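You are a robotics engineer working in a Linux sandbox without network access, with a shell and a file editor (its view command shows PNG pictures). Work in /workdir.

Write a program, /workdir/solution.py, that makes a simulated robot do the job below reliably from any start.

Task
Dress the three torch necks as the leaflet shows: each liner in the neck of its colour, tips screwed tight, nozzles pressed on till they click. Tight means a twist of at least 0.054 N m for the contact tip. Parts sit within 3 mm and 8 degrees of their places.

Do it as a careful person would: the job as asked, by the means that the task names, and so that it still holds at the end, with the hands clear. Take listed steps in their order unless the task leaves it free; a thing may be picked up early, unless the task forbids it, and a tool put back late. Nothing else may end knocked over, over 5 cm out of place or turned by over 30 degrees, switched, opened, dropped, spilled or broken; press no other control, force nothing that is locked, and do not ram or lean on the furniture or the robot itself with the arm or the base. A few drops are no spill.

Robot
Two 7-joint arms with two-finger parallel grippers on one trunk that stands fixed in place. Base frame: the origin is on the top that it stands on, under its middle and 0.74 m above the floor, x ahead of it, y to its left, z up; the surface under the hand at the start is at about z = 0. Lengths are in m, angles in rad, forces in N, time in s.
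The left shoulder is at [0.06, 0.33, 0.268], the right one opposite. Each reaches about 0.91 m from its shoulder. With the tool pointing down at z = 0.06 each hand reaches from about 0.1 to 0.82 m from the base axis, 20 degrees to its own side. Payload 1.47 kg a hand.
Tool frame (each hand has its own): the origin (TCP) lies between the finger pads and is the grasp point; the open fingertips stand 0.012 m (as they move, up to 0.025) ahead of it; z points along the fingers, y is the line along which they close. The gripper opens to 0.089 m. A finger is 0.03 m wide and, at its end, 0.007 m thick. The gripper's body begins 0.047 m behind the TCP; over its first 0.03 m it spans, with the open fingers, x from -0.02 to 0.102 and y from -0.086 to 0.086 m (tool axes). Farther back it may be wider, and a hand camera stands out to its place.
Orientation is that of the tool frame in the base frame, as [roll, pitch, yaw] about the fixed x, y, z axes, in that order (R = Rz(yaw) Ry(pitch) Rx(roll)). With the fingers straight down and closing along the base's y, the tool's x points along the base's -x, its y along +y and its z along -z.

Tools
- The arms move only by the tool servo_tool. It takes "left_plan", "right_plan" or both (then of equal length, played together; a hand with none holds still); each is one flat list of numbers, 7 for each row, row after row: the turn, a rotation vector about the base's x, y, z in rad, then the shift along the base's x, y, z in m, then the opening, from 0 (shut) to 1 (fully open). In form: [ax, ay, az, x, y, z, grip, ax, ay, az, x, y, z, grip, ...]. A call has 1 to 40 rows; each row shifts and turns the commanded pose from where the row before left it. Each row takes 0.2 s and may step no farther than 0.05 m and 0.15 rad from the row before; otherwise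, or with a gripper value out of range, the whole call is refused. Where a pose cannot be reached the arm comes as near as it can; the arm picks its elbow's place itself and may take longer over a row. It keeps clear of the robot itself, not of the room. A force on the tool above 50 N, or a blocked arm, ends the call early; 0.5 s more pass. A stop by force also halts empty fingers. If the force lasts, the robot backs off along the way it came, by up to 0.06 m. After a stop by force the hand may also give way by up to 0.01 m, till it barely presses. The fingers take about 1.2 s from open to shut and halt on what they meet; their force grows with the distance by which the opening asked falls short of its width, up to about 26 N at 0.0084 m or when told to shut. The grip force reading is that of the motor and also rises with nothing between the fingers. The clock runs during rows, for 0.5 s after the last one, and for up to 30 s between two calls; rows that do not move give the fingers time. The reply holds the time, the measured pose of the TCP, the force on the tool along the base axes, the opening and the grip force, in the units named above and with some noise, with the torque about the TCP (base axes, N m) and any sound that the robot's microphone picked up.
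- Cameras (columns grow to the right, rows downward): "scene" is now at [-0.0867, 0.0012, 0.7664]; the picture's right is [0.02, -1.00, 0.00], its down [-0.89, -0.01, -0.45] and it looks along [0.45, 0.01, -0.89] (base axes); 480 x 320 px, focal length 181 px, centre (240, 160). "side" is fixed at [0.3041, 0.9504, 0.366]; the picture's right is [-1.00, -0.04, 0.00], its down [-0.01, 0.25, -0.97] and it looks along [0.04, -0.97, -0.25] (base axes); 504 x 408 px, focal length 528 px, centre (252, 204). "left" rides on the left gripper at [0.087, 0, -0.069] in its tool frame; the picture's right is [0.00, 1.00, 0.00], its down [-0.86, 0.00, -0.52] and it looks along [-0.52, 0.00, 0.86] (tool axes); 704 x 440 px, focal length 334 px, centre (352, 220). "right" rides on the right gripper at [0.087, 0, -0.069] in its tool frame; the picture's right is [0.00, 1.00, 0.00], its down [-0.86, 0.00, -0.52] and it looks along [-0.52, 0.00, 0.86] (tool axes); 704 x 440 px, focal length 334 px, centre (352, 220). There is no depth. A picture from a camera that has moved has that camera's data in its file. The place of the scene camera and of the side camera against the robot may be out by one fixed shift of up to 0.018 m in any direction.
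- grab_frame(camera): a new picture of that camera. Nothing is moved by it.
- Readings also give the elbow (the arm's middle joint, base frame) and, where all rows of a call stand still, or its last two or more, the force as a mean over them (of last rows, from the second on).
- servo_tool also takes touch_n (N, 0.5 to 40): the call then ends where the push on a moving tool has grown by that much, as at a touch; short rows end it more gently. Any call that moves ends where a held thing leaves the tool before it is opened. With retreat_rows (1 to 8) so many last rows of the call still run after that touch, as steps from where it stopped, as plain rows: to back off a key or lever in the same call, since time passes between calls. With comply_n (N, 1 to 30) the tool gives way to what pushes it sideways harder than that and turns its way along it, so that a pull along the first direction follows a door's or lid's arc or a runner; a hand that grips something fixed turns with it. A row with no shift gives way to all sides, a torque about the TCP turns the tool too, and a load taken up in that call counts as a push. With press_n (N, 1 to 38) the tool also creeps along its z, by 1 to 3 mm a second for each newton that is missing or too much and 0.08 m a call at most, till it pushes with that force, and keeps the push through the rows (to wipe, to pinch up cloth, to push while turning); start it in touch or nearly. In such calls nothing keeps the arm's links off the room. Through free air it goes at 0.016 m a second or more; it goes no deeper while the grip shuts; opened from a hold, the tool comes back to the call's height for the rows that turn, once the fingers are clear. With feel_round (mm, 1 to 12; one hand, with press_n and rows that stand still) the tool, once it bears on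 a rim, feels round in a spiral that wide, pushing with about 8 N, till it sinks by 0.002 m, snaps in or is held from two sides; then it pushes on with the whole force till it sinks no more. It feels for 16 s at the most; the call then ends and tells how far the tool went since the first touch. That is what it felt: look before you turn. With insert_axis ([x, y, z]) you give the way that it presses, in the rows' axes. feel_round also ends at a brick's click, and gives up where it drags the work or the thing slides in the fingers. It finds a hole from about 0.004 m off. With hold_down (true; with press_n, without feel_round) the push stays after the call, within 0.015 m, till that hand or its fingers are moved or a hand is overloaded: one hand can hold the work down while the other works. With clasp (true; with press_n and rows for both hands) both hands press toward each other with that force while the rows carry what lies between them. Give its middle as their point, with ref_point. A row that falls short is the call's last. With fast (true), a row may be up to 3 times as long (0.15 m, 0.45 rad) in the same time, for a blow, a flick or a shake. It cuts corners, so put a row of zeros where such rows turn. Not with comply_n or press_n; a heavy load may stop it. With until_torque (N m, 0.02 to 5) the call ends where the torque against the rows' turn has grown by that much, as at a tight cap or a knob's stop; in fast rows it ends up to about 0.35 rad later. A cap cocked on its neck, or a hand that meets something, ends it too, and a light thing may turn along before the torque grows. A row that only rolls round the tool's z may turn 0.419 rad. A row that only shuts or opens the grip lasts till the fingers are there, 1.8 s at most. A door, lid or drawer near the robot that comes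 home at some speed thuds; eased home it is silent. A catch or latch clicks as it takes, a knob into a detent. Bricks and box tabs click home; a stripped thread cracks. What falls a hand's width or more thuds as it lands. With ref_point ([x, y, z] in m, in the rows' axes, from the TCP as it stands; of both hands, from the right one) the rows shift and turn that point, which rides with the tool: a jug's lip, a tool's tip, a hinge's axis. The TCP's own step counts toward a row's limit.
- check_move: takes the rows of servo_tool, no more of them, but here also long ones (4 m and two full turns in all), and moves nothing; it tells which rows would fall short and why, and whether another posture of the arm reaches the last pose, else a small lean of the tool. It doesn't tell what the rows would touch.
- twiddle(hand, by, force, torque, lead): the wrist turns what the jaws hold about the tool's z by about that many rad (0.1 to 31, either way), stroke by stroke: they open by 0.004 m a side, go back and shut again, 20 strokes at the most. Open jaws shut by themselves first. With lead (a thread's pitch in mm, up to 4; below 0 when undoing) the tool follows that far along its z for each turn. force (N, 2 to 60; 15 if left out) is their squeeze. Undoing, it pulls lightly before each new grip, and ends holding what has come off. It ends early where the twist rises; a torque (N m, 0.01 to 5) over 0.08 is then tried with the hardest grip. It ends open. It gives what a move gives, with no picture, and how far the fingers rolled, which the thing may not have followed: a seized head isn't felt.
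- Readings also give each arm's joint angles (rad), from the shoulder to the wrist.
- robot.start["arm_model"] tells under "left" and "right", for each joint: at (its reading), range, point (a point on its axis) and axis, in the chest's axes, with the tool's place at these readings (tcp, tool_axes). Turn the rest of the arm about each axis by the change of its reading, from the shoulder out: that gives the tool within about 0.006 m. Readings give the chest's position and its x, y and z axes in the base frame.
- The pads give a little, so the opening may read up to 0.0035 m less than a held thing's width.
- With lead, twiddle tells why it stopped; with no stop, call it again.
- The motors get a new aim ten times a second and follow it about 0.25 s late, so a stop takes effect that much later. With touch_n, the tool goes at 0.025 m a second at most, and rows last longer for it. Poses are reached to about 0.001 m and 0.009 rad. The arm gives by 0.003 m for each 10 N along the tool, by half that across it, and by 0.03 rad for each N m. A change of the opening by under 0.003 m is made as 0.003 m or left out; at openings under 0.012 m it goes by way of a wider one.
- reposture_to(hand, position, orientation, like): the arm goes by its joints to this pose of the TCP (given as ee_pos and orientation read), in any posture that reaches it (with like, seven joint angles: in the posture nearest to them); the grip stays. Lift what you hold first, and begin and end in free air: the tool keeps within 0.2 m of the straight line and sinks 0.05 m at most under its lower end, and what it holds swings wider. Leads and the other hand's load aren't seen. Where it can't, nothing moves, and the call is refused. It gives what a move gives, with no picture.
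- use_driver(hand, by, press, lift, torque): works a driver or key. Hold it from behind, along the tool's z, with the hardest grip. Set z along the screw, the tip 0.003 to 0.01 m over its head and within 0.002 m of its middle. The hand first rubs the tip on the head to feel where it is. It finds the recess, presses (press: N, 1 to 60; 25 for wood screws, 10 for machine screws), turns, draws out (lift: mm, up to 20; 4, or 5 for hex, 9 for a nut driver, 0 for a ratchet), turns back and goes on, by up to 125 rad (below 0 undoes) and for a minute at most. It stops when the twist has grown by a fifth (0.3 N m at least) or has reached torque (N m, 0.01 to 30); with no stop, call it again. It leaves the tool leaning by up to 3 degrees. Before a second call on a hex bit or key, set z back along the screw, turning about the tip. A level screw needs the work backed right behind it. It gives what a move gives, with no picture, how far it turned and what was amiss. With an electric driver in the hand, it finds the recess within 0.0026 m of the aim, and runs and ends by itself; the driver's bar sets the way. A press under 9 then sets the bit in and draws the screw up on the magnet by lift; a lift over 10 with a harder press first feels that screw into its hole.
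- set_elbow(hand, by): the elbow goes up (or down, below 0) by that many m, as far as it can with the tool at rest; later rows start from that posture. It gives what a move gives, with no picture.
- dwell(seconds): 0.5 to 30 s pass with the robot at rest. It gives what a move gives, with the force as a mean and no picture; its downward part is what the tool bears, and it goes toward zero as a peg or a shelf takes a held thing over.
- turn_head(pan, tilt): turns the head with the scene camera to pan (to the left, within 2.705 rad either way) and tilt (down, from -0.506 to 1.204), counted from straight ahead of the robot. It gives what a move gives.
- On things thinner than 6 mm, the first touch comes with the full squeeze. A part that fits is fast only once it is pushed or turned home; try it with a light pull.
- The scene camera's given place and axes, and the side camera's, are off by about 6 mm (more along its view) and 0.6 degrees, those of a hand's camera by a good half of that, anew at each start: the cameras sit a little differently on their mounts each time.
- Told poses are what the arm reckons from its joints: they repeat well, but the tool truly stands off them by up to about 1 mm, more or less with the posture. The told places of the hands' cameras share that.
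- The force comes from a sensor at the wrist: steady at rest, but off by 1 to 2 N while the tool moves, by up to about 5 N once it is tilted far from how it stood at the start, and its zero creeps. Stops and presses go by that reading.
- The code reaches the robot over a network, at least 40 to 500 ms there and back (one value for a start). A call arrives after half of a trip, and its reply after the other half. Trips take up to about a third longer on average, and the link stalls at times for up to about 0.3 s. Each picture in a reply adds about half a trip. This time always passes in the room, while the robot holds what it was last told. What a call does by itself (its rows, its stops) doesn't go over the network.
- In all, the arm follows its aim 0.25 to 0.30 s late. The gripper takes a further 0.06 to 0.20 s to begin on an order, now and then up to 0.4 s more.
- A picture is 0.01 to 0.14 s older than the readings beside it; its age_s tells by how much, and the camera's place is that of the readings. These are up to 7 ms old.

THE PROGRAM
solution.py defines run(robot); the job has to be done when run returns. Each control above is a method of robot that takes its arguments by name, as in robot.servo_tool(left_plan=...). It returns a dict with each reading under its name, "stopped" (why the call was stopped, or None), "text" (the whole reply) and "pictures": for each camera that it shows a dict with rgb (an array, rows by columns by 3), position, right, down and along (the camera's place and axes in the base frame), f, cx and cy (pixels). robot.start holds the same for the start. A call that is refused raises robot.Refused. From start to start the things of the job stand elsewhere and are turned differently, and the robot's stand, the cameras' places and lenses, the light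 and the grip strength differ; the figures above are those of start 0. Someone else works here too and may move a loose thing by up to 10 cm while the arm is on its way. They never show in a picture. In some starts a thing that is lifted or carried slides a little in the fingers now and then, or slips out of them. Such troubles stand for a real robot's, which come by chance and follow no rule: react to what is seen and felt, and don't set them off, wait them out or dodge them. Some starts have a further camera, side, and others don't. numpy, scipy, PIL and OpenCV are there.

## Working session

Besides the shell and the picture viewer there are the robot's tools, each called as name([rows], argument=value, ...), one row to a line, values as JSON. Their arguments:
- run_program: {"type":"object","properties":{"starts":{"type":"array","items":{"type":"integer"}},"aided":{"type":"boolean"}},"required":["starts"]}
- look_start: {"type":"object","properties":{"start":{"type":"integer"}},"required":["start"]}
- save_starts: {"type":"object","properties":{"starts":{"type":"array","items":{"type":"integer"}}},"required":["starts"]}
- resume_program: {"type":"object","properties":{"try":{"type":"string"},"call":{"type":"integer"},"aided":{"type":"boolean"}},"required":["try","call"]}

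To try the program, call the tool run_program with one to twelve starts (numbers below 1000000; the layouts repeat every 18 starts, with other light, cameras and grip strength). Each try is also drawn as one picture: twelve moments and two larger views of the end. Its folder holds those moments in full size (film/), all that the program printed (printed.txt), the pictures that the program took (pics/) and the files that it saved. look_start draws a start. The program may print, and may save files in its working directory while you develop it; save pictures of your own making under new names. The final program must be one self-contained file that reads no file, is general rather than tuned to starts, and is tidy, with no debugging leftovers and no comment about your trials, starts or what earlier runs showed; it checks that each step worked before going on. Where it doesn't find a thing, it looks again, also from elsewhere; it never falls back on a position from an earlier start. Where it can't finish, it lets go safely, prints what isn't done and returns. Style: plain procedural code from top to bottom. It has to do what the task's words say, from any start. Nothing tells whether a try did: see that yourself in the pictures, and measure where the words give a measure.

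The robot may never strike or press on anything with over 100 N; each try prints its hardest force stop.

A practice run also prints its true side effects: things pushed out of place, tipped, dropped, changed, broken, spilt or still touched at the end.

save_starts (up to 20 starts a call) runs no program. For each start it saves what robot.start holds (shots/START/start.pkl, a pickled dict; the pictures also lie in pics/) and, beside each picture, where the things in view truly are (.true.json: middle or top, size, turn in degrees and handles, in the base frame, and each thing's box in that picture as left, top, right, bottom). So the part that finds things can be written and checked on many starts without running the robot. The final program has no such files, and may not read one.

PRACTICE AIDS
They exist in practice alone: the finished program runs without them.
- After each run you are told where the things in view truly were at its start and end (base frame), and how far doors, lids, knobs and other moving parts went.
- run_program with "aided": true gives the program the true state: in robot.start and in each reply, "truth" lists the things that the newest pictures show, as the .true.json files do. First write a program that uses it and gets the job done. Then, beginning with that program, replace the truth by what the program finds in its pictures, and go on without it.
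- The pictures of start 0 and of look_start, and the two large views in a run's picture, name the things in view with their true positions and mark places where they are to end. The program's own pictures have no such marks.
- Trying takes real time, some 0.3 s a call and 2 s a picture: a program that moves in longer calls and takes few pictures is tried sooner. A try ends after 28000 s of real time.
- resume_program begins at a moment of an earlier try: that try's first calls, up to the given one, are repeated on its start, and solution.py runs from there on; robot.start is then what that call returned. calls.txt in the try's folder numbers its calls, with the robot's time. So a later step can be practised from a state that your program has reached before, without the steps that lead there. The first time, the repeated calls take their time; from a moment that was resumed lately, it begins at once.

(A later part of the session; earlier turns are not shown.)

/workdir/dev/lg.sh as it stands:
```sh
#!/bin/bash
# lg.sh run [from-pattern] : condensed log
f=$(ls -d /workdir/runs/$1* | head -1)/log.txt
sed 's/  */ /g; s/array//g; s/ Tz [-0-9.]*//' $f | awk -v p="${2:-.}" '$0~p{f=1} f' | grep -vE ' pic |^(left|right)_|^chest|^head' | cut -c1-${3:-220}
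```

```bash
cd /workdir; dev/lg.sh 016_start9 '===== ring red' 230 | head -90; cat dev/load.py
```

```text
===== ring red after call 177 cpu 50 wall 332
pick ring
 plan ring [523. 296.] ('shift', 'left', 7.6, 'tilt 36')
 178 repos r 291.8 [536.9 -23.3 281. ] F [-0.4, -0.7, 1.2] w 0.0885 e [-0.2 0.4 -0.4] [3. 3. 1.] 
 179 repos r 294.1 [360.8 -10.7 473.2] F [-0.5, -0.5, 0.7] w 0.0885 e [ 0.5 0. -0.5] [-2. -0. -1.] 
 180 repos r 295.8 [152.1 -4.1 495. ] F [-0.1, -0.3, -0.1] w 0.0885 e [-0.1 0.1 0.2] [-1. -6. 3.] 
 181 repos r 297.5 [ 413.5 -394.7 433. ] F [-0.1, -0.2, 0.2] w 0.0885 e [-0.2 -0.8 -0.4] [5. 5. 1.] 
 182 repos r 299.1 [ 48.2 -709.5 339.7] F [-0.3, -0.3, 0.1] w 0.0885 e [-0.9 0.1 -0.3] [ 7. -7. -2.] 
 183 servo l 300.5 [339. 35.3 164.2] F [-0.1, 0.0, 0.4] w 0.0374 e [-0.3 0.3 -0.4] [1. 2. 2.] 
 184 repos l 301.7 [339.4 36.2 190.3] F [-0.3, -0.1, 0.7] w 0.0374 e [0.4 0.3 0.3] [-1. -2. -2.] 
 185 repos l 305.2 [491. 296.9 189.8] F [-0.2, -0.3, 1.1] w 0.0374 e [ 0.5 0.3 -0.2] [-3. -1. -1.] 
 186 repos l 306.7 [490.7 296.9 75. ] F [-0.2, 0.0, 1.6] w 0.0374 e [0.2 0.3 0.5] [-6. 1. -5.] 
 part ring [522.5 296.1 11.5] yaw -1 rise 0.00 seen 0.85 fit 0.91 | truth d=[-0.5 -0.1 0.5] tilt 90 yaw -91.0 z [-0.004, 0.028]
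 plan ring [522. 296.] ('shift', 'left', 7.3, 'tilt 36')
 188 servo l 308.4 [496. 296.7 66.4] F [-0.1, 0.1, 1.2] w 0.0374 e [-0.1 0.2 -0.1] [-6. 0. -5.] 
 190 servo l 310.9 [522. 296.5 30. ] F [-0.1, 0.1, 1.2] w 0.0374 {'touch_n': 5} e [-0.6 0.4 -0.1] [-5. 2. -4.] 
 191 servo l 312.2 [521.9 296.9 30. ] F [-0.3, 0.2, 1.2] w 0.0222 e [-0.7 0.8 -0.1] [-3. 0. -1.] 
 192 servo l 313.7 [489.5 296.8 75. ] F [-0.3, -0.1, 0.9] w 0.0226 e [-0.8 0.2 0.5] [-3. 0. -1.] 
put_down left
!!! the left arm finds no place to work from; trying again
make_safe
 193 servo l 316.0 [490.2 296.7 114.7] F [-0.3, 0.1, 1.1] w 0.0222 {'touch_n': 15} e [ 0.7 -0.1 -0.3] [0. 0. 0.] 
put_down left
!!! the left arm finds no place to work from; trying again
make_safe
 194 servo l 318.5 [490.1 296.5 154.5] F [-0.1, 0.1, 1.1] w 0.0222 {'touch_n': 15} e [-0.1 -0.2 -0.2] [0. 0. 0.] 
put_down left
!!! the left arm finds no place to work from; trying again
make_safe
 195 servo l 321.0 [490.2 297. 194. ] F [-0.1, 0.1, 1.2] w 0.0222 {'touch_n': 15} e [ 0.1 0.5 -0.5] [0. 0. 0.] 
put_down left
!!! the left arm finds no place to work from; trying again
make_safe
 196 servo l 323.5 [466.5 298.2 226.3] F [-0.2, 0.1, 1.2] w 0.0222 {'touch_n': 15} e [-0.2 0.7 -0.1] [0. 0. 0.] 
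put_down left
!!! the left arm finds no place to work from; trying again
make_safe
put_down left
!!! the left arm finds no place to work from; trying again
make_safe
put_down left
!!! the left arm finds no place to work from; trying again
cpu 53 wall 361
import pickle,glob,time,json,sys,os
for f in sorted(glob.glob('/workdir/src/*.py')): exec(compile(open(f).read(),f,'exec'))
np.set_printoptions(suppress=True,linewidth=200)
def mvec(M):
    D=inverse(CAMERA)@M; return (np.r_[D[:3,3],rotvec(D[:3,:3])]*1000).round(2)
def mount_of(m):
    m=np.array(m)*1e-3
    return CAMERA@pose(turn(m[3:]),m[:3])
def truths(layout):
    T={}
    for f in glob.glob(f'/workdir/shots/{layout%18}/pics/*.true.json'):
        for t in json.load(open(f))['things']: T[(t['name'],tuple(t['centre']))]=t
    out=[]
    for t in T.values():
        n=t['name']; k=n.replace(' wire','') if 'liner' in n else n.split()[-1]
        if k=='leaflet': out.append((k,t)); continue
        a=heading(np.radians(t['yaw'])) if t['tilt']>45 else Z
        out.append((k,pose(frame(a,X if a[2] else Z),np.array(t['centre'])-a*length(k)/2)))
    return out
def bgr(view,sc=1): return cv2.resize((np.clip(view['rgb'][...,::-1],0,1)*255).astype(np.uint8),None,fx=sc,fy=sc,interpolation=cv2.INTER_CUBIC)
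def dots(im,uv,sc=1,col=(0,0,255),r=0):
    for u in (np.reshape(uv,(-1,2))+.5)*sc-.5:
        if abs(u).max()<1e4: cv2.circle(im,(int(round(u[0])),int(round(u[1]))),r,col,-1)
def drawbox(im,view,b,sc=1,col=(0,255,0)):
    T,h=b; C=np.array([[i,j,k] for i in(-1,1) for j in(-1,1) for k in(-1,1)])
    P=apply(T,C*h)
    if apply(inverse(view['camera']),P)[:,2].min()<.01: return
    uv=project(view,P)
    for i in range(8):
        for j in range(i):
            if abs(C[i]-C[j]).sum()==2: cv2.line(im,tuple(((uv[i]*sc+.5)).astype(int)),tuple((uv[j]*sc+.5).astype(int)),col,1,cv2.LINE_AA)
def tile(ims,cols):
    h=max(i.shape[0] for i in ims); w=max(i.shape[1] for i in ims); M=np.zeros((-(-len(ims)//cols)*h,cols*w,3),np.uint8)
    for k,i in enumerate(ims): M[k//cols*h:k//cols*h+i.shape[0],k%cols*w:k%cols*w+i.shape[1]]=i
    return M
def fake_job(layout,dressed=()):
    st=pickle.load(open(f'/workdir/shots/{layout}/start.pkl','rb')); arms={k:arm_model(st,k) for k in HANDS}
    tr=truths(layout); nb=[T for k,T in tr if k=='blue liner'][0][:3,3]*[1,1,0]; N=nb+[-.065,-.25,0]; lf=[T for k,T in tr if k=='leaflet'][0]
    necks={'blue':N+.085*Y,'red':N,'yellow':N-.085*Y}; T=pose(p=N)
    F=[box(T,[-0.028,-0.138,0],[0.063,0.138,0.009]),box(T,[-0.008,-0.121,0],[0.047,0.121,0.033])]+[box(pose(p=f),[-0.009,-0.013,0],[0.038,0.013,0.07]) for f in necks.values()]
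    a=np.radians(lf['yaw']+90); TL=pose(turn(a*Z),np.array(lf['centre'])*[1,1,0]-.0965*heading(a))@pose(turn((LEAFLET_LEAN-np.pi/2)*Y))
    F+=[box(pose(p=nb),[-.017,-.076,0],[.017,.076,.022]),box(TL,[-.004,-.216,-.17],[LEAFLET_SLANT+.008,.216,.004])]
    job={'reading':dict(st),'arms':arms,'held':{h:None for h in HANDS},'necks':necks,'dressed':{c:list(dressed) for c in necks},'stand':stand_boxes(arms),'furniture':F,
      'parts':[{'kind':k,'pose':T,'fit':1} for k,T in tr if k!='leaflet'],'failed grasps':[],'random':np.random.default_rng(0),'bias':{h:np.zeros(3) for h in HANDS},'park':{h:park_posture(arms[h]) for h in HANDS}}
    for h in HANDS: put(job,h,job['park'][h])
    return job
def put(job,h,q):
    T=tool_poses(job['arms'][h],q)[0]; job['reading'].update({h+'_joint angles':q,h+'_ee_pos':T[:3,3],h+'_orientation':Rotation.from_matrix(T[:3,:3]).as_euler('xyz')})
def rundir(r): return glob.glob(f'/workdir/runs/{r}*')[0]
def dumps(r,tags=None):
    d=rundir(r); out=[]
    with open(d+'/dump.pkl','rb') as f:
        while True:
            try: e=pickle.load(f)
            except EOFError: break
            if tags is None or e[0] in tags: out.append(e)
    return out
def revive(r,job,v,neck=None,keep=True):
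    f=picfile(r,v['n'])
    v=dict(v); v['rgb']=cv2.GaussianBlur(cv2.imread(f)[...,::-1].astype(np.float32)/255,(0,0),0.6); C=v['camera']
    v['depth']=depth_picture(v,v['boxes']+room_boxes(job,neck=neck,loose=False),v['balls']) if not keep else None
    if keep:
        prepare(job,v,room_boxes(job,neck=neck,loose=False)); v['camera']=C
    return v
def crop(v,pt,half=45,sc=3,marks=()):
    im=bgr(v,sc)
    for P,col in marks: dots(im,project(v,P),sc,col)
    u=((project(v,pt)+.5)*sc).astype(int); H=half*sc
    im=cv2.copyMakeBorder(im,H,H,H,H,0); u=np.clip(u,0,[im.shape[1]-2*H,im.shape[0]-2*H])
    return im[u[1]:u[1]+2*H,u[0]:u[0]+2*H][::-1,::-1].copy()
def label(im,t): cv2.putText(im,str(t),(2,12),0,.42,(0,255,255),1); return im
def truth_of(tr,kind,p):
    T=[t for t in tr if (t['name'].replace(' wire','') if 'liner' in t['name'] else t['name'].split()[-1])==kind]
    return min(T,key=lambda t:norm(np.array(t['centre'])-p)) if T else None

_PF={}
def picfile(r,n):
    if r not in _PF:
        d=rundir(r); ns=[int(l.split()[0]) for l in open(d+'/log.txt') if l.split()[1:2]==['pic']]
        fs=sorted([f for f in glob.glob(d+'/pics/*.png') if not os.path.basename(f).startswith('000')],key=lambda f:int(os.path.basename(f).split('_')[0]))
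        _PF[r]=dict(zip(ns,fs[len(fs)-len(ns):]))
    return _PF[r][n]
```

```bash
cd /workdir; cat dev/gb.py; cat src/55_parts.py | head -100
```

```text
# gauge benchmark on aided dumps
exec(open('/workdir/dev/load.py').read())
def cases(spec):
    for s in spec:
        r,*rng=s.split(':'); lo,hi=map(int,rng) if rng else (0,9999)
        for tag,n,(job,hand,views),tr in dumps(r,['gauge']):
            if not lo<=n<=hi: continue
            c=min(job['necks'],key=lambda c:norm(job['necks'][c][:2]-tool_pose(job,hand)[:2,3]))
            if norm(job['necks'][c][:2]-tool_pose(job,hand)[:2,3])>.03: c=None
            U=job['held'][hand]['pose']; U[1,3]=0; U[:3,:3]=frame(U[:3,2]*[1,0,1])
            yield r,n,job,hand,[revive(r,job,v,neck=c,keep=True) for v in views],tr,c
def true_neck(r,c):
    L=[T[:3,3] for k,T in truths(int(r.split('start')[1])) if 'liner' in k]; N=np.mean(L,0)*[1,1,0]+[-.065,-.25,0]
    return N+.085*Y*(1-NECK_COLOURS.index(c))
if __name__=='__main__':
  R={}; ims=[]
  for r,n,job,hand,views,tr,c in cases(sys.argv[1:]):
    H=job['held'][hand]; k=H['kind']; t0=time.time()
    f=gauge(job,hand,views); T=shifted(tool_pose(job,hand),job['bias'][hand])@H['pose']; t=truth_of(tr,k,middle(k,T)); t0=time.time()-t0
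    if t is None or c is None: continue
    d=(np.array(t['centre'])-middle(k,T)-(true_neck(r,c)-job['necks'][c]))*1000; tilt=np.degrees(np.arccos(min(1,abs(T[2,2]))))
    R.setdefault(family(k),[]).append([*d,tilt-t['tilt'],f,t0])
    if abs(tilt-t['tilt'])>2.5 or norm(d[:2])>1.3:
        print(r,n,k,'fit %.2f'%f,d.round(1),'tilt %.1f'%tilt,t['tilt'])
        for v in sorted(views,key=lambda v:v['hand']!=hand):
            p,_=solid_edges(k)(v,T); half=int(.03*v['f']/norm(eye(v)-T[:3,3])); sc=max(1,round(130/half))
            ims+=[label(cv2.resize(crop(v,T[:3,3]+.01*Z,half,sc,[(apply(T,p),(0,255,0))]),(260,260),interpolation=cv2.INTER_AREA),n)]
  for k,v in R.items(): v=np.array(v); print(k,len(v),'mean',v.mean(0).round(2),'sd',v.std(0).round(2))
  if ims: cv2.imwrite('v/a.png',tile(ims[:24],6))


# ---------------------------------------------------------------- finding the loose parts

SURE = 0.45


def as_row(kind, T):
    """A pose as the row that the searches work on: the part's middle, then its axis."""
    return np.concatenate([middle(kind, T), T[:3, 2]])


def as_pose(kind, row):
    return pose(frame(row[3:]), row[:3] - unit(row[3:]) * length(kind) / 2)


def mirror_fit(view, feet, axes):
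    """How well the view shows the room's light on plated nozzles where they mirror upward, and the table elsewhere."""
    heights = np.linspace(0.03, 0.97, 12) * length("nozzle")
    radii = np.interp(heights, *profile("nozzle").T)
    sight = unit(eye(view) - feet - axes * length("nozzle") / 2)
    aside = unit(np.cross(axes, sight))
    sines = np.linspace(-0.93, 0.93, 12)[:, None]
    normals = sines * aside[:, None] + np.sqrt(1 - sines ** 2) * np.cross(aside, axes)[:, None]
    upward = 2 * (normals * sight[:, None]).sum(-1) * normals[..., 2] - sight[:, 2:]
    points = (feet[:, None] + heights[:, None] * axes[:, None])[:, :, None] + radii[:, None, None] * normals[:, None]
    weights = np.clip(5 * upward, -1, 1)[:, None] * in_sight(view, points)
    plain = sample(likeness(view, "plain"), project(view, points))
    return (weights * plain).mean((1, 2)) / 0.6 - (np.maximum(weights, 0) * (1 - plain)).mean((1, 2))


def outline_fit(view, kind, rows, on_table=True, covers=()):
    """How well the part's edges, its colour and the table around it fit the view, for each row; 1 at best.

    `covers` are solids, as (kind, pose), that may hide some of it.
    """
    axes = frame(rows[:, 3:])
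    feet = rows[:, :3] - axes[..., 2] * length(kind) / 2
    spacing = np.clip(4 * norm(rows[0, :3] - eye(view)) / view["f"], 2 * MM, 3.5 * MM)
    points, tangents, seen, bounding = contour(kind, np.einsum("ni,nij->nj", eye(view) - feet, axes), spacing)
    points, tangents = feet[:, None] + points @ axes.transpose(0, 2, 1), tangents @ axes.transpose(0, 2, 1)
    uv, normals = image_edges(view, points, tangents)
    for name, T in covers:
        seen = seen & ~inside_solid(name, apply(inverse(T), points), apply(inverse(T), eye(view))[None])
    shown = seen & in_sight(view, points)

    def mean(values, weights):
        least = (0.6 if "liner" in kind else 0.85) * (weights * seen).sum(1)
        return (values * weights * shown).sum(1) / np.maximum((weights * shown).sum(1), least + 1e-6)

    doubled = np.stack([normals[..., 0] ** 2 - normals[..., 1] ** 2, 2 * normals[..., 0] * normals[..., 1]], -1)
    edges = mean((sample(grain(view), uv) * doubled).sum(-1), np.where(bounding, 1, 0.5))
    if not on_table and kind in ("ring", "diffuser", "nozzle"):
        return edges
    inward = project(view, rows[:, :3])[:, None] - uv
    normals *= np.sign((normals * inward).sum(-1, keepdims=True))
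    own, beyond = likeness(view, "warm" if kind == "tip" and not on_table else PAINT[kind]), uv - 2.5 * normals
    outer = sample(own, beyond)
    if on_table:
        bare = sample(view["depth"], beyond, cv2.INTER_NEAREST) > 8
        outer = np.where(bare, 1 - sample(likeness(view, "table"), beyond), outer)
    if kind == "nozzle":
        return (edges + mirror_fit(view, feet, axes[..., 2]) - mean(outer, bounding)) / 1.7
    inner = (sample(own, uv + 1.5 * normals) + sample(own, uv + 0.4 * inward)) / 2
    return (edges + mean(inner - outer, bounding)) / 2


def rests(kind):
    """The ways a part comes to rest: the height of its middle, and its axis' rise."""
    if "liner" in kind:
        return [(BLOCK_FLOOR + length(kind) / 2, 1), (radius(kind), 0)]
    return [(length(kind) / 2, 1), (radius(kind), 0)] + [(length(kind) / 2, -1)] * (kind == "nozzle")


def best_rest(view, kind, uv):
    """The resting pose near this pixel that fits the view best, as a row, and its fit."""
    found = []
    for height, rise in rests(kind):
        centre = on_level(view, uv, height)
        reach = 0.12 * length(kind) + 1.5 * MM
        axes = [rise * Z] if rise else heading(np.arange(0, 2 * np.pi, 0.2))
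        spread = np.array([reach, reach, 0, 0, 0, 0] if rise else [reach, reach, 0, 0.15, 0.15, 0])
        starts = [np.concatenate([centre, axis]) for axis in axes]
        row, fit = climb(lambda rows: outline_fit(view, kind, rows), starts, spread, 4, 30 if rise else 48)
        if kind in ("tip", "nozzle") and not rise:
            row, fit = max((climb(lambda rows: outline_fit(view, kind, rows), [row * [1, 1, 1, k, k, k]], spread / 3, 3, 30)
                            for k in (1, -1)), key=lambda pair: pair[1])
        found.append((row, fit))
    return max(found, key=lambda pair: pair[1])


def blobs(view, kind, covered):
    """The middles of the patches of this part's colour and size that nothing known explains."""
    mask = (likeness(view, PAINT[kind]) > 0.5) & ~covered
    mask = cv2.morphologyEx(mask.astype(np.uint8), cv2.MORPH_CLOSE, np.ones((3, 3)))
    _, _, stats, centres = cv2.connectedComponentsWithStats(mask)
    for area, uv in zip(stats[1:, cv2.CC_STAT_AREA], centres[1:]):
        place = on_level(view, uv, radius(kind))
        away = norm(place - eye(view))
        size = area * (away / view["f"]) ** 2 / radius(kind) ** 2
```

```bash
cd /workdir; cat src/40_vision.py src/45_colours.py; sed -n 100,150p src/55_parts.py
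```

```text
# ---------------------------------------------------------------- pictures and edges

CAMERA = pose(turn(-0.54314 * Y) @ turn(np.pi / 2 * Z), [0.08665, 0, -0.0697])


def make_view(picture, mount, width):
    """A hand camera's picture with the camera's and the tool's pose."""
    axes = turn(rotvec(np.array([picture["right"], picture["down"], picture["along"]]).T))
    tool = pose(axes, picture["position"]) @ inverse(CAMERA)
    rgb = cv2.GaussianBlur(np.asarray(picture["rgb"], np.float32) / 255, (0, 0), 0.6)
    return {"rgb": rgb, "tool": tool, "camera": tool @ mount, "width": width, "f": picture["f"],
            "centre": np.array([picture["cx"], picture["cy"]]) - 0.5,
            "depth": np.full(rgb.shape[:2], 9, np.float32)}


def eye(view):
    return view["camera"][:3, 3]


def project(view, points):
    q = apply(inverse(view["camera"]), points)
    return q[..., :2] / np.maximum(q[..., 2:], 1e-3) * view["f"] + view["centre"]


def rays(view, uv):
    flat = (np.asarray(uv) - view["centre"]) / view["f"]
    return unit(np.concatenate([flat, np.ones_like(flat[..., :1])], -1) @ view["camera"][:3, :3].T)


def on_level(view, uv, height):
    """Where the lines of sight through these pixels meet a level plane."""
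    along = rays(view, uv)
    return eye(view) + along * (height - eye(view)[2]) / np.minimum(along[..., 2:], -1e-3)


def in_picture(view, uv, border=3):
    return ((uv > border) & (uv < 2 * view["centre"] - border)).all(-1)


def sample(image, uv, how=cv2.INTER_LINEAR):
    flat = np.clip(uv, -9, 9999).astype(np.float32).reshape(-1, 2)
    maps = np.resize(flat, (len(flat) // 256 + 1, 256, 2))
    values = cv2.remap(image, maps, None, how, borderMode=cv2.BORDER_REPLICATE)
    return values.reshape(-1, *image.shape[2:])[:len(flat)].reshape(np.shape(uv)[:-1] + image.shape[2:])


def depth_picture(view, boxes, balls=()):
    """For each pixel, how far away the nearest of these things is."""
    rows, columns = view["rgb"].shape[:2]
    pixels = grid(np.arange(1, rows, 2) - 0.5, np.arange(1, columns, 2) - 0.5)[..., ::-1]
    directions = rays(view, pixels)
    depth = np.full(pixels.shape[:2], np.inf, np.float32)
    for T, half in boxes:
        uv = project(view, apply(T, grid(*[[-1, 1]] * 3).reshape(-1, 3) * half)) / 2
        low, high = np.clip([uv.min(0) - 1, uv.max(0) + 2], 0, 9999).astype(int)
        patch = np.s_[low[1]:high[1], low[0]:high[0]]
        depth[patch] = np.minimum(depth[patch], box_hits(eye(view), directions[patch], T, half))
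    for centre, size in balls:
        depth = np.minimum(depth, ball_hits(eye(view), directions, centre, size))
    depth = cv2.erode(np.minimum(depth, 9).astype(np.float32), np.ones((3, 3), np.uint8))
    return cv2.resize(depth, (columns, rows), interpolation=cv2.INTER_NEAREST)


def in_sight(view, points):
    """Which points lie in the picture and are hidden by nothing known."""
    uv = project(view, points)
    return in_picture(view, uv) & (norm(points - eye(view)) < sample(view["depth"], uv, cv2.INTER_NEAREST) + 2 * MM)


def image_edges(view, points, tangents):
    """Pixels of edge points, and the directions across the edges there."""
    uv = project(view, points)
    along = unit(project(view, points + tangents * 1e-4) - uv)
    return uv, along[..., ::-1] * [1, -1]


def find_edges(view, uv, normals, reach):
    """How far along each normal the likeliest edge lies, and how strong it is."""
    steps = np.arange(-reach - 1, reach + 1.01, 0.5)
    line = uv[:, None] + steps[None, :, None] * normals[:, None]
    along = (normals[:, ::-1] * [1, -1])[:, None]
    values = sum(sample(view["rgb"], line + k * along, cv2.INTER_CUBIC) for k in (-1, 0, 1)) / 3
    slope = norm(values[:, 2:] - values[:, :-2])
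    steps = steps[1:-1]
    peak = (slope[:, 1:-1] >= slope[:, :-2]) & (slope[:, 1:-1] >= slope[:, 2:])
    merit = peak * np.sqrt(slope[:, 1:-1]) * np.exp(-0.7 * (steps[1:-1] / reach) ** 2)
    best = merit.argmax(1) + 1
    a, b, c = (slope[np.arange(len(uv)), best + k] for k in (-1, 0, 1))
    return steps[best] + 0.5 * np.clip(0.5 * (a - c) / (a - 2 * b + c - 1e-9), -1, 1), b * (merit.max(1) > 0)


def fit_edges(items, spread, reaches):
    """Adjust unknowns, expected near zero within `spread`, till the items' edges lie on those in the pictures.

    An item is a view, a function that gives its edges for a pose, and a function that gives its pose for the
    unknowns. Returns the unknowns and, for each item, the share of its edges that were found.
    """
    spread = np.array(spread, float)
    x = np.zeros(len(spread))
    for reach in reaches:
        slopes, offsets, weights, counts = [np.zeros((0, len(x)))], [[]], [[]], []
        for view, edges, place in items:
            T = place(x * spread)
            points, tangents = edges(view, T)
            counts.append(len(points))
            if len(points):
                uv, normals = image_edges(view, apply(T, points), tangents @ T[:3, :3].T)
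                offset, strength = find_edges(view, uv, normals, reach)
                moved = [project(view, apply(place((x + 0.01 * d) * spread), points)) for d in np.eye(len(x))]
                slopes.append(((np.array(moved) - uv) * normals).sum(-1).T / 0.01)
                offsets.append(offset)
                weights.append(np.clip(strength / 0.04 - 0.3, 0, 1))
        J, offset, weight = np.vstack(slopes), np.concatenate(offsets), np.concatenate(weights)
        step = np.zeros(len(x))
        for _ in range(6):
            w = weight / (1 + ((offset - J @ step) / (0.2 + 0.25 * reach)) ** 2) ** 2
            step = np.linalg.solve(J.T @ (w[:, None] * J) + np.eye(len(x)), J.T @ (w * offset) - x)
        x += step
    found = np.split(weight * (np.abs(offset - J @ step) < 0.9), np.cumsum(counts)[:-1])
    return x * spread, [share.sum() / max(len(share), 12) for share in found]


def finger_edges(view, T):
    """Straight edges of the two fingers that the hand's own camera sees against the room."""
    lines = [((16, 7, -16.9), (16, 7, -5.4), 16), ((16, 2.8, -2.93), (16, 5.8, -2.93), 5),
             ((9, 0, -1.97), (-9, 0, -1.97), 16), ((-14.15, 0, -8), (-14.15, 0, -30), 16)]
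    if view["width"] < 0.06:
        lines += [((7.9, 13, -11.9), (7.9, 11.5, -11.9), 5), ((7.9, 14, -13.9), (7.9, 14, -25.9), 16)]
    points = np.vstack([np.linspace(a, b, n) for a, b, n in lines]) * MM + [0, view["width"] / 2, finger_end(view["width"])]
    tangents = np.vstack([np.tile(unit(np.subtract(b, a)), (n, 1)) for a, b, n in lines])
    return np.vstack([points, points * [1, -1, 1]]), np.vstack([tangents, tangents * [1, -1, 1]])


def camera_mount(views):
    """Where the camera truly sits on its hand, from the fingers' edges in views taken with the told mount."""
    def mount(x):
        return CAMERA @ pose(turn(x[3:]), x[:3])

    def contrast(x):
        total = 0
        for view in views:
            T = view["camera"] @ inverse(mount(x))
            points, tangents = finger_edges(view, T)
            uv, normals = image_edges(view, apply(T, points), tangents @ T[:3, :3].T)
            inner, outer = np.sort([sample(view["rgb"], uv + k * normals).max(-1) for k in (-3, 3)], axis=0)
            total += np.clip(np.log((outer + 0.02) / (inner + 0.02)), 0, 0.7).mean()
        return total

    shifts = np.arange(-8, 8.1, 1.6) * MM
    first = max((np.array([a, b, c, 0, 0, 0]) for a in shifts for b in shifts for c in shifts[1::2]), key=contrast)
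    items = [(view, finger_edges, lambda x, view=view: view["camera"] @ inverse(mount(first + x))) for view in views]
    x, found = fit_edges(items, [0.01] * 3 + [0.01] * 3, (5, 4, 3, 2, 1.5, 1.5))
    return mount(first + x), np.mean(found)


# ---------------------------------------------------------------- colours

# Ranges of lightness, red over blue and green over both, as logarithms of the ratio to the table's colour.
COLOURS = {
    "table": ((-0.7, 0.6), (-0.1, 0.1), (-0.08, 0.08)),
    "black": ((-9, -0.6), (-0.3, 0.5), (-0.2, 0.15)),
    "plain": ((-9, 9), (0.13, 0.6), (-0.16, 0.1)),
    "paper": ((-0.35, 9), (0.16, 0.52), (-0.13, 0.07)),
    "copper": ((-1.2, 9), (0.55, 1.5), (-0.2, 0.06)),
    "warm": ((-9, 9), (0.82, 9), (-9, 9)),
    "wood": ((-0.6, 9), (0.55, 1.0), (-0.1, 0.09)),
    "red": ((-9, 9), (0.5, 9), (-9, -0.19)),
    "yellow": ((-9, 9), (0.6, 9), (0.17, 9)),
    "blue": ((-9, 9), (-9, -0.15), (-0.3, 0.2)),
}
PAINT = {"blue liner": "blue", "red liner": "red", "yellow liner": "yellow",
         "ring": "black", "diffuser": "plain", "tip": "copper", "nozzle": "plain"}


def table_tint(views):
    """The table's colour as this camera shows it."""
    points = grid(np.arange(0.05, 0.5, 0.01), np.arange(-0.45, 0.45, 0.01), [0.0]).reshape(-1, 3)
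    colours = [sample(view["rgb"], project(view, points))[in_sight(view, points)] for view in views]
    return np.log(np.median(np.vstack(colours), axis=0) + 0.02)


def likeness(view, colour):
    """For each pixel, from 0 to 1, how well it fits the named colour."""
    if "tones" not in view:
        r, g, b = cv2.split(np.log(view["rgb"] + 0.02) - view["tint"].astype(np.float32))
        light, warm, green = (r + g + b) / 3, r - b, g - (r + b) / 2
        table = (np.hypot(warm, green) < 0.06) & (np.abs(light) < 0.5)
        view["tones"] = [light - (np.median(light[table]) if table.mean() > 0.05 else 0), warm, green]
    if colour not in view:
        view[colour] = np.ones_like(view["tones"][0])
        for tone, (low, high), soft in zip(view["tones"], COLOURS[colour], (0.12, 0.05, 0.03)):
            view[colour] *= ramp(tone, low - soft, low + soft) * ramp(tone, high + soft, high - soft)
    return view[colour]


def colour_at(views, colour, points):
    """How well the points fit the colour in the views that show them."""
    total, count = 0, 0
    for view in views:
        seen = in_sight(view, points)
        total = total + seen * sample(likeness(view, colour), project(view, points))
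        count = count + seen
    return total / (count + 0.5)


def grain(view):
    """For each pixel, the direction across the edge there, as cosine and sine of twice its angle."""
    if "grain" not in view:
        image = cv2.GaussianBlur(np.sqrt(view["rgb"]), (0, 0), 0.5)
        dx, dy = (cv2.Sobel(image, cv2.CV_32F, *order, scale=1 / 8) for order in ((1, 0), (0, 1)))
        xx, yy, xy = ((a * b).sum(-1) for a, b in ((dx, dx), (dy, dy), (dx, dy)))
        view["grain"] = cv2.GaussianBlur(np.dstack([xx - yy, 2 * xy]) / (xx + yy + 0.018 ** 2)[..., None], (0, 0), 0.7)
    return view["grain"]
        size = area * (away / view["f"]) ** 2 / radius(kind) ** 2
        if 0.8 < size < 6 + 6 * length(kind) / radius(kind) and away < 0.7 and eye(view)[2] > 0.4 * away and -0.1 < place[0] < 0.66 and in_picture(view, uv, 12):
            yield uv


def follow(view, kind, T):
    """The part near where it was known to be, if need be end for end: its fit and its pose."""
    swivel = 0.05 * (abs(T[2, 2]) < 0.95)
    spread = np.array([2 * MM, 2 * MM, 0, swivel, swivel, 0])
    row, fit = max((climb(lambda rows: outline_fit(view, kind, rows), [as_row(kind, T) * [1, 1, 1, k, k, k]], spread, 5, 40)
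                    for k in ((1, -1) if swivel and kind in ("tip", "nozzle") else (1,))), key=lambda pair: pair[1])
    return fit, kind, as_pose(kind, row)


def detect_parts(view, block, known=()):
    """The parts that one view shows, as (fit, kind, pose), the best first; `known` are those to be expected."""
    clutter = view["depth"] < 8
    on_block = depth_picture(view, [block] if block else []) <= view["depth"]
    found = [follow(view, kind, T) for kind, T in known if in_picture(view, project(view, middle(kind, T)))]
    for kind in PAINT:
        for uv in blobs(view, kind, clutter & ~on_block if "liner" in kind else clutter):
            row, fit = best_rest(view, kind, uv)
            found.append((fit, kind, as_pose(kind, row)))
    kept = []
    for fit, kind, T in sorted(found, key=lambda entry: -entry[0]):
        if fit > 0.2 and not any(overlap(kind, T, other, U) or (kind == other and "liner" in kind) for _, other, U in kept):
            kept.append((fit, kind, T))
    return kept


def free_fit(views, kind, T):
    """The pose near this one, leaning any way, that fits the views best, and its fit."""
    def score(rows):
        rise = np.abs(unit(rows[:, 3:])[:, 2])
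        lowest = rows[:, 2] - rise * length(kind) / 2 - np.sqrt(1 - rise ** 2) * radius(kind)
        return np.mean([outline_fit(view, kind, rows) for view in views], axis=0) - ramp(lowest, -1 * MM, -8 * MM)

    sight = unit(eye(views[0]) - middle(kind, T))
    axes = [np.cos(rise) * heading(angle) + np.sin(rise) * Z for rise in (-0.4, 0, 0.4, 0.8, 1.3) for angle in np.arange(0, 6.2, 0.35)]
    starts = [np.concatenate([middle(kind, T) + k * sight, axis]) for k in np.arange(-0.024, 0.04, 0.004) for axis in axes]
    row, fit = climb(score, starts + [as_row(kind, T)], np.array([3 * MM] * 3 + [0.15] * 3), 7, 200)
    return as_pose(kind, row * ([1, 1, 1] + [-1 if row[5] < 0 and kind not in ("tip", "nozzle") else 1] * 3)), fit


def overlap(kind, T, other, U):
    """Whether two parts in these poses would take up the same room."""
    return min(point_gaps(middle(kind, T), [part_box(other, U)])[0], point_gaps(middle(other, U), [part_box(kind, T)])[0]) < 1 * MM
```

```bash
cd /workdir; export OMP_NUM_THREADS=1; python3 dev/gb.py 016_start1
```

```text
016_start1 114 yellow liner fit 0.58 [ 0.9 -0.4 -0.7] tilt 5.8 0
016_start1 118 yellow liner fit 0.61 [ 4.  -2.3  5.5] tilt 15.9 6
016_start1 126 yellow liner fit 0.44 [ 7.7 -0.3  8.3] tilt 3.1 23
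016_start1 130 yellow liner fit 0.35 [ 7.6 -0.6  7.1] tilt 7.2 25
016_start1 134 yellow liner fit 0.33 [ 8.6 -0.1  9.9] tilt 4.1 32
016_start1 205 yellow liner fit 0.68 [ 4.6 -4.8  0.4] tilt 19.5 0
016_start1 209 yellow liner fit 0.65 [ 4.9 -4.4  4.4] tilt 5.5 19
016_start1 213 yellow liner fit 0.66 [ 5.4 -4.3  3.2] tilt 5.7 16
liner 13 mean [ 3.41 -1.31  2.75 -3.8   0.55  0.11] sd [ 3.2   1.85  3.73 12.78  0.11  0.  ]
```

View /workdir/v/a.png

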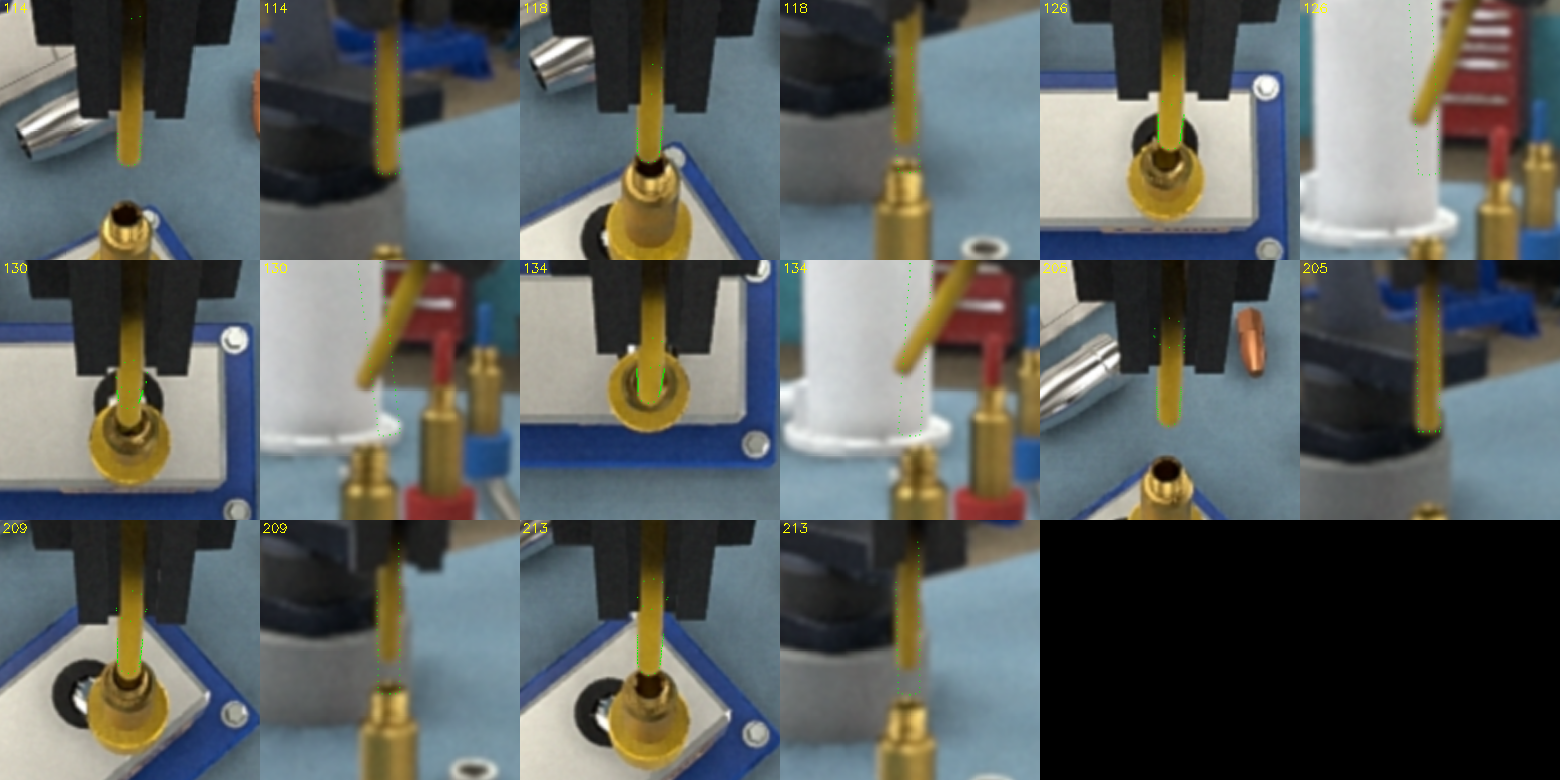

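```bash
cd /workdir; dev/lg.sh 016_start1 ' 177 servo' 200 | grep -vE ' repos ' | head -70
```

```text
 177 servo r 313.6 [ 344.9 -172.1 24.5] F [0.1, -0.1, 0.1] w 0.0182 e [ 0.2 0.3 -0.4] [3. 0. 1.] 
 178 servo r 315.3 [ 345. -172.1 24.5] F [0.0, 0.0, -0.1] w 0.0049 e [ 0.3 0.3 -0.4] [3. 0. 1.] 
 179 servo r 316.9 [ 344.9 -172.4 80. ] F [0.2, 0.2, 0.1] w 0.0049 e [0.2 0. 0.1] [3. 0. 1.] 
pass_over right
 183 servo l 328.5 [ 48.4 710.2 340. ] F [-0.3, 0.1, 0.0] w 0.0213 e [-0.4 0.2 0. ] [ 3. -4. -0.] 
 gauge fit 0.45 in tool [ 5.1 0.1 22.7] [-1. 0.001 0.003] moved [-0.9 0.1 0.7] foot [331.6 13.4 132.9] [-0.002 0.7 0.714] bias {'l': ([ 0.4, -0.4, 0.5]), 'r': ([ 1.8, -0.2, 0.7])} | truth d=[-1.5 0.1 
 189 servo l 338.2 [329.3 79.2 198.5] F [-0.5, -0.4, -1.0] w 0.0213 e [-0.3 0. -0.7] [ 2. 1. -4.] 
 190 servo l 340.9 [329.4 54.7 174.1] F [-0.5, -0.4, -1.0] w 0.0213 {'touch_n': 4} e [-0.3 0. -0.1] [ 2. 1. -2.] 
 191 servo l 342.5 [329.3 54.7 174.1] F [-0.6, -1.3, -0.4] w 0.0049 e [-0.4 0. -0.1] [ 2. -1. -2.] 
 192 servo r 344.0 [329.9 1. 152.5] F [1.2, -0.1, -0.1] w 0.0209 e [-0.1 0. 0.8] [ 1. -1. 1.] 
 193 servo r 345.4 [329.8 -34.6 186.8] F [1.1, 0.3, 0.1] w 0.0209 e [-0.2 0.2 0.2] [ 1. -1. -1.] 
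bring_to_neck left yellow liner yellow
 203 servo r 368.7 [ 317.5 -262.4 216.7] F [0.3, -0.2, 0.2] w 0.0885 e [ 0.1 -0.2 -0.2] [-2. -3. -2.] 
set_on left yellow
 gauge fit 0.68 in tool [-0.8 0.2 58.7] [ 0.332 0.008 -0.943] moved [-1.3 0.2 0. ] foot [ 242.5 -187.5 147.1] [-0.249 0.222 0.943] bias {'l': ([ 0.4, -0.9, 0.8]), 'r': ([ 0.2, -0. , 1.4])} | truth d=[
 207 servo l 372.2 [ 254.5 -197.6 187.9] F [-0.4, 0.0, 0.6] w 0.0049 {'touch_n': 5} e [ 0.2 -0.2 1. ] [-3. -1. -0.] 
 gauge fit 0.64 in tool [ 0.9 0. 61.1] [ 0.275 0.013 -0.961] moved [ 1.8 -0.2 2.4] foot [ 238.9 -184.5 130.1] [ 0.047 -0.031 0.998] bias {'l': ([ 0.1, -0.7, -0.3]), 'r': ([0.1, 0.1, 1.2])} | truth d=[
 211 servo l 374.8 [ 253.5 -196.9 192.1] F [-0.5, 0.1, 0.5] w 0.0049 {'touch_n': 5} e [-0.2 0.1 1.3] [-4. -1. -2.] 
 gauge fit 0.67 in tool [ 4.2 -0.1 61.2] [ 0.223 0.016 -0.975] moved [ 3.3 -0.1 0.1] foot [ 238.4 -183.6 133.9] [ 0.042 -0.028 0.999] bias {'l': ([ 0.3, -0.5, -0.4]), 'r': ([0.1, 0.1, 1.4])} | truth d
 215 servo l 377.3 [ 253.9 -197.3 191.7] F [-0.4, 0.0, 0.4] w 0.0049 {'touch_n': 5} e [0.3 0. 0.5] [-2. -2. 1.] 
 216 servo l 379.6 [ 253.7 -197.1 183. ] F [-0.1, -0.1, 1.2] w 0.0049 {'touch_n': 3} e [ 0.1 0.2 25.3] [-1. -3. 1.] ['stopped in row 8 (left hand): the force on the tool changed by as much as was aske
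 217 servo l 390.5 [ 254.7 -187.6 149.8] F [0.2, 0.0, 1.6] w 0.0049 {'press_n': 8, 'feel_round': 3} e [ 1.1 9.7 -33.2] [ 14. -20. -6.] ['the left tool went since the first touch: [0.001, 0.0098, -0.03
 lowered to [ 243.3 -175.1 90.5] | truth d=[ 6.7 -6.9 27.5] tilt 12 yaw 38.0 z [0.093, 0.143]
 218 servo l 392.0 [ 255. -187.6 150.2] F [0.4, 0.1, 1.7] w 0.0167 e [0.3 0. 0.4] [ 1. -1. 1.] 
finish left yellow liner yellow
 219 servo l 393.8 [ 254.8 -187.4 201.7] F [-0.4, -0.3, 0.4] w 0.0167 e [0.1 0.2 0.1] [-1. -2. 1.] 
 lift None | truth d=[ 94.1 51.7 -115. ] tilt 90 yaw -115.0 z [-0.001, 0.006]
!!! the yellow liner isn't to be seen on the yellow neck
bring_to_neck right yellow liner yellow
 231 servo l 421.4 [300. -83.2 161.6] F [-0.6, -0.5, -0.5] w 0.0889 e [-0.1 -0.1 0.1] [-0. 0. 1.] 
finish right yellow liner yellow
 232 servo r 422.4 [ 241.4 -186. 255.5] F [0.1, -0.3, -0.1] w 0.0885 e [ 0.5 -0.3 -0.2] [ 1. 2. -1.] 
 lift None | truth d=[ 94.1 51.7 -115. ] tilt 90 yaw -115.0 z [-0.001, 0.006]
!!! the yellow liner isn't to be seen on the yellow neck
pick yellow liner
 part diffuser [ -44.7 -338.3 10. ] yaw -21 rise 0.00 seen 0.42 fit 0.37 | truth d=[182.7 307.3 -3. ] tilt 0 yaw 3.0 z [0.0, 0.014]
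 part yellow liner [ 334.9 -134.5 2.5] yaw 155 rise 0.00 seen 0.54 fit 0.31 | truth d=[ 0.1 0.5 -0.5] tilt 90 yaw -115.0 z [-0.001, 0.006]
examine
 part yellow liner [ 335.1 -134.2 2.5] yaw 155 rise 0.00 seen 0.45 fit 0.42 | truth d=[-0.1 0.2 -0.5] tilt 90 yaw -115.0 z [-0.001, 0.006]
 part diffuser [ 245. -302.7 10. ] yaw 14 rise 0.00 seen 0.42 fit 0.34 | truth d=[ 80. 187.7 -3. ] tilt 0 yaw -142.0 z [0.0, 0.014]
 part diffuser [ 142.8 -286. 7. ] yaw 0 rise 1.00 seen 0.25 fit 0.05 | truth d=[182.2 171. -0. ] tilt 0 yaw -142.0 z [0.0, 0.014]
 free fit 0.51 [ 336.6 -135.6 1.6] [ 0.91 -0.42 0. ] | truth d=[-1.6 1.6 0.4] tilt 90 yaw -115.0 z [-0.001, 0.006]
 plan yellow liner [ 336. -136.] None
!!! the yellow liner can't be got at; trying again
make_safe
 247 servo r 452.8 [ 354.9 -155.5 160.4] F [0.3, -0.2, -0.4] w 0.0885 {'touch_n': 15} e [-0.1 -0.2 0.1] [0. 0. 0.] 
pick yellow liner
 plan yellow liner [ 336. -136.] None
!!! the yellow liner can't be got at; trying again
cpu 52 wall 477
```

```bash
cd /workdir; dev/lg.sh 016_start2 '=====' 260 | grep -B7 -A3 'stopped on its way' | head -90
```

```text
 421 repos r 792.4 [ 49.9 -709.5 340.1] F [0.2, 0.1, 0.3] w 0.0299 e [0.9 0.2 0.1] [ 5. 0. -2.] 
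 422 repos l 794.2 [361.1 14.2 239.8] F [-0.1, 1.1, 0.0] w 0.012 e [-0.3 0.1 -0.2] [ 1. -2. 1.] 
 423 repos l 796.1 [269.8 -15.5 233. ] F [0.4, 0.1, 0.5] w 0.012 e [-0. -0.1 -0. ] [-1. -2. -2.] 
 424 repos l 798.0 [241.8 -1.6 240. ] F [0.3, -0.3, 0.5] w 0.012 e [-0. -0.2 0. ] [ 2. 1. -3.] 
 425 repos l 799.0 [241.8 -1.8 204.2] F [0.2, -0.4, 0.0] w 0.012 e [-0. -0.4 0.1] [ 1. 3. -1.] 
 426 repos r 802.0 [ 364.5 -626.7 343.7] F [0.4, -0.2, 0.3] w 0.0299 e [-0.3 -1.1 0.1] [-1. 3. -2.] 
 427 repos r 804.5 [ 506.9 -345.5 339.9] F [0.4, -0.1, 0.4] w 0.0299 e [-16.9 -37.7 10.9] [-16. -19. -67.] [-0.13 0.27 -0.03 1.37 0.21 1.92 0.34] ['the right wrist leant on something, up to 70 N', 'stopped (right hand): the arm was blocked; the commanded pose 
!!! the right arm was stopped on its way; trying again
make_safe
bring_to_neck left tip red
 428 repos r 806.4 [ 343.7 -633.5 346.6] F [0.4, -0.3, 0.4] w 0.0299 e [-1.5 -1.2 0.1] [ 2. 0. -0.] [-0.7 -0.03 -0.18 1.71 0.1 1.67 0.17] 
 429 repos r 809.0 [ 49.8 -710.3 339.9] F [0.4, -0.2, 0.2] w 0.0299 e [ 0.8 -0.6 -0.1] [-3. -2. 1.] 
 430 repos l 810.1 [241.8 -0.9 203.8] F [0.1, -0.3, 0.3] w 0.012 e [-0. 0.5 -0.3] [ 1. 3. -1.] 
 431 repos r 812.3 [ 367.7 -625.7 343.3] F [0.2, -0.4, 0.3] w 0.0299 e [ 2.3 0.8 -0.4] [-0. -1. 1.] 
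 432 repos r 814.0 [ 521.5 -354.7 333. ] F [0.1, -1.0, 0.9] w 0.0299 e [ -3.2 -47.2 4. ] [-19. -30. -77.] ['the right wrist leant on something, up to 33 N', 'stopped (right hand): the force on the tool passed its limit at 50 N (the readings are from after the 
!!! the right arm was stopped on its way; trying again
make_safe
bring_to_neck left tip red
 433 repos r 815.9 [ 348.2 -641.5 345.9] F [0.4, -0.3, 0.5] w 0.0299 e [ 0.1 -0.6 0.5] [ 3. -2. 1.] [-0.72 -0.01 -0.16 1.69 0.1 1.67 0.17] ['the right wrist leant on something, up to 9 N']
 434 repos r 817.6 [ 49. -709.7 340.1] F [0.0, -0.2, 0.6] w 0.0299 e [-0. 0. 0.1] [2. 0. 1.] 
 435 repos l 818.7 [242.1 -1.4 203.7] F [0.2, -0.2, 0.3] w 0.012 e [ 0.3 0. -0.4] [ 1. 3. -1.] 
 436 repos r 821.0 [ 368.1 -625.1 344.3] F [0.3, -0.4, 0.6] w 0.0299 e [2.5 0.9 0.3] [-3. 1. -2.] 
 437 repos r 822.9 [ 521. -338.9 339.2] F [5.6, -1.2, 1.1] w 0.0299 e [ -3.5 -31.4 10.1] [-10. -24. -71.] [-0.11 0.31 -0.03 1.31 0.22 1.93 0.36] ['the right wrist leant on something, up to 59 N', 'stopped (right hand): the arm was blocked; the commanded pose i
!!! the right arm was stopped on its way; trying again
make_safe
bring_to_neck left tip red
 438 repos r 825.1 [ 352.8 -636.3 347.5] F [0.6, -0.2, 0.3] w 0.0299 e [-0.2 -0.8 -0.7] [-0. 2. -6.] ['the right wrist leant on something, up to 51 N']
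 439 repos r 826.8 [ 49. -709.6 339.8] F [0.4, -0.2, 0.4] w 0.0299 e [-0. 0.1 -0.2] [ 4. 0. -4.] 
 440 repos l 827.8 [241.9 -1.3 203.8] F [0.0, -0.3, 0.1] w 0.012 e [ 0.1 0.1 -0.3] [ 1. 3. -1.] 
 441 repos r 830.9 [ 364.4 -626.4 343.9] F [0.3, -0.3, 0.5] w 0.0299 e [-0.9 -0.4 -0. ] [-1. -3. -1.] 
 442 repos r 832.6 [ 516.5 -351.4 345.7] F [0.9, 0.7, -1.4] w 0.0299 e [ -7.8 -43.8 16.6] [-44. 5. -69.] [-0.12 0.33 -0.04 1.26 0.18 1.98 0.36] ['the right wrist leant on something, up to 168 N', 'stopped (right hand): the arm was blocked; the commanded pose i
!!! the right arm was stopped on its way; trying again
make_safe
bring_to_neck left tip red
 443 repos r 835.2 [ 349.1 -638.4 351.7] F [0.1, -0.2, 0.6] w 0.0299 e [ 1.7 0.5 -0.5] [2. 3. 4.] ['the right wrist leant on something, up to 13 N']
 444 repos r 837.0 [ 49.6 -709.2 339.9] F [0.3, -0.1, 0.3] w 0.0299 e [ 0.6 0.5 -0.1] [ 5. -4. -4.] 
 445 repos l 838.0 [241.9 -1.1 203.6] F [0.4, -0.4, 0.3] w 0.012 e [ 0.1 0.3 -0.5] [ 1. 3. -1.] 
 446 repos r 840.4 [ 367.5 -624.6 344.4] F [0.4, -0.4, 0.5] w 0.0299 e [2.3 0.9 0.4] [-2. 2. 5.] 
 447 repos r 842.1 [ 520.9 -353.3 333. ] F [0.4, 0.1, 0.6] w 0.0299 e [ -3.3 -46. 3.8] [-18. -28. -84.] ['the right wrist leant on something, up to 37 N', 'stopped (right hand): the force on the tool passed its limit at 50 N (the readings are from after the st
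!!! the right arm was stopped on its way; trying again
make_safe
bring_to_neck left tip red
 448 repos r 843.9 [ 347.9 -640.5 344.4] F [0.0, -0.1, 0.7] w 0.0299 e [ 0. -0.3 -0.5] [3. 2. 1.] ['the right wrist leant on something, up to 11 N']
--
 475 servo l 961.2 [239.3 -0.2 215.2] F [0.2, 0.2, 0.7] w 0.0296 e [-0.8 0.1 -0.1] [-1. 1. 0.] 
 lift 0.3 | truth d=[-1.3 1.5 0.4] tilt 0 yaw 80.0 z [0.118, 0.155]
===== tip yellow after call 477 cpu 151 wall 1102
pick tip
 plan tip [ 406. -163.] ('pass', 'left', 2.3, 'tilt 0')
 478 repos r 963.6 [384.2 36.4 300.1] F [-0.2, 0.5, -0.2] w 0.0889 e [0.2 0.1 0.1] [ 0. -2. 0.] 
 479 repos r 964.9 [455.5 -58.6 310.1] F [0.1, 0.3, 0.4] w 0.0889 e [-69.3 250.1 -19.2] [-22. 195. 468.] [0.44 0.59 0.02 1.03 0.29 2.13 0.48] ['the right wrist leant on something, up to 42 N', 'stopped (right hand): the force on the tool passed its limit at 50
!!! the right arm was stopped on its way; trying again
make_safe
pick tip
 plan tip [ 406. -163.] ('pass', 'right', 2.3, 'tilt 0')
```

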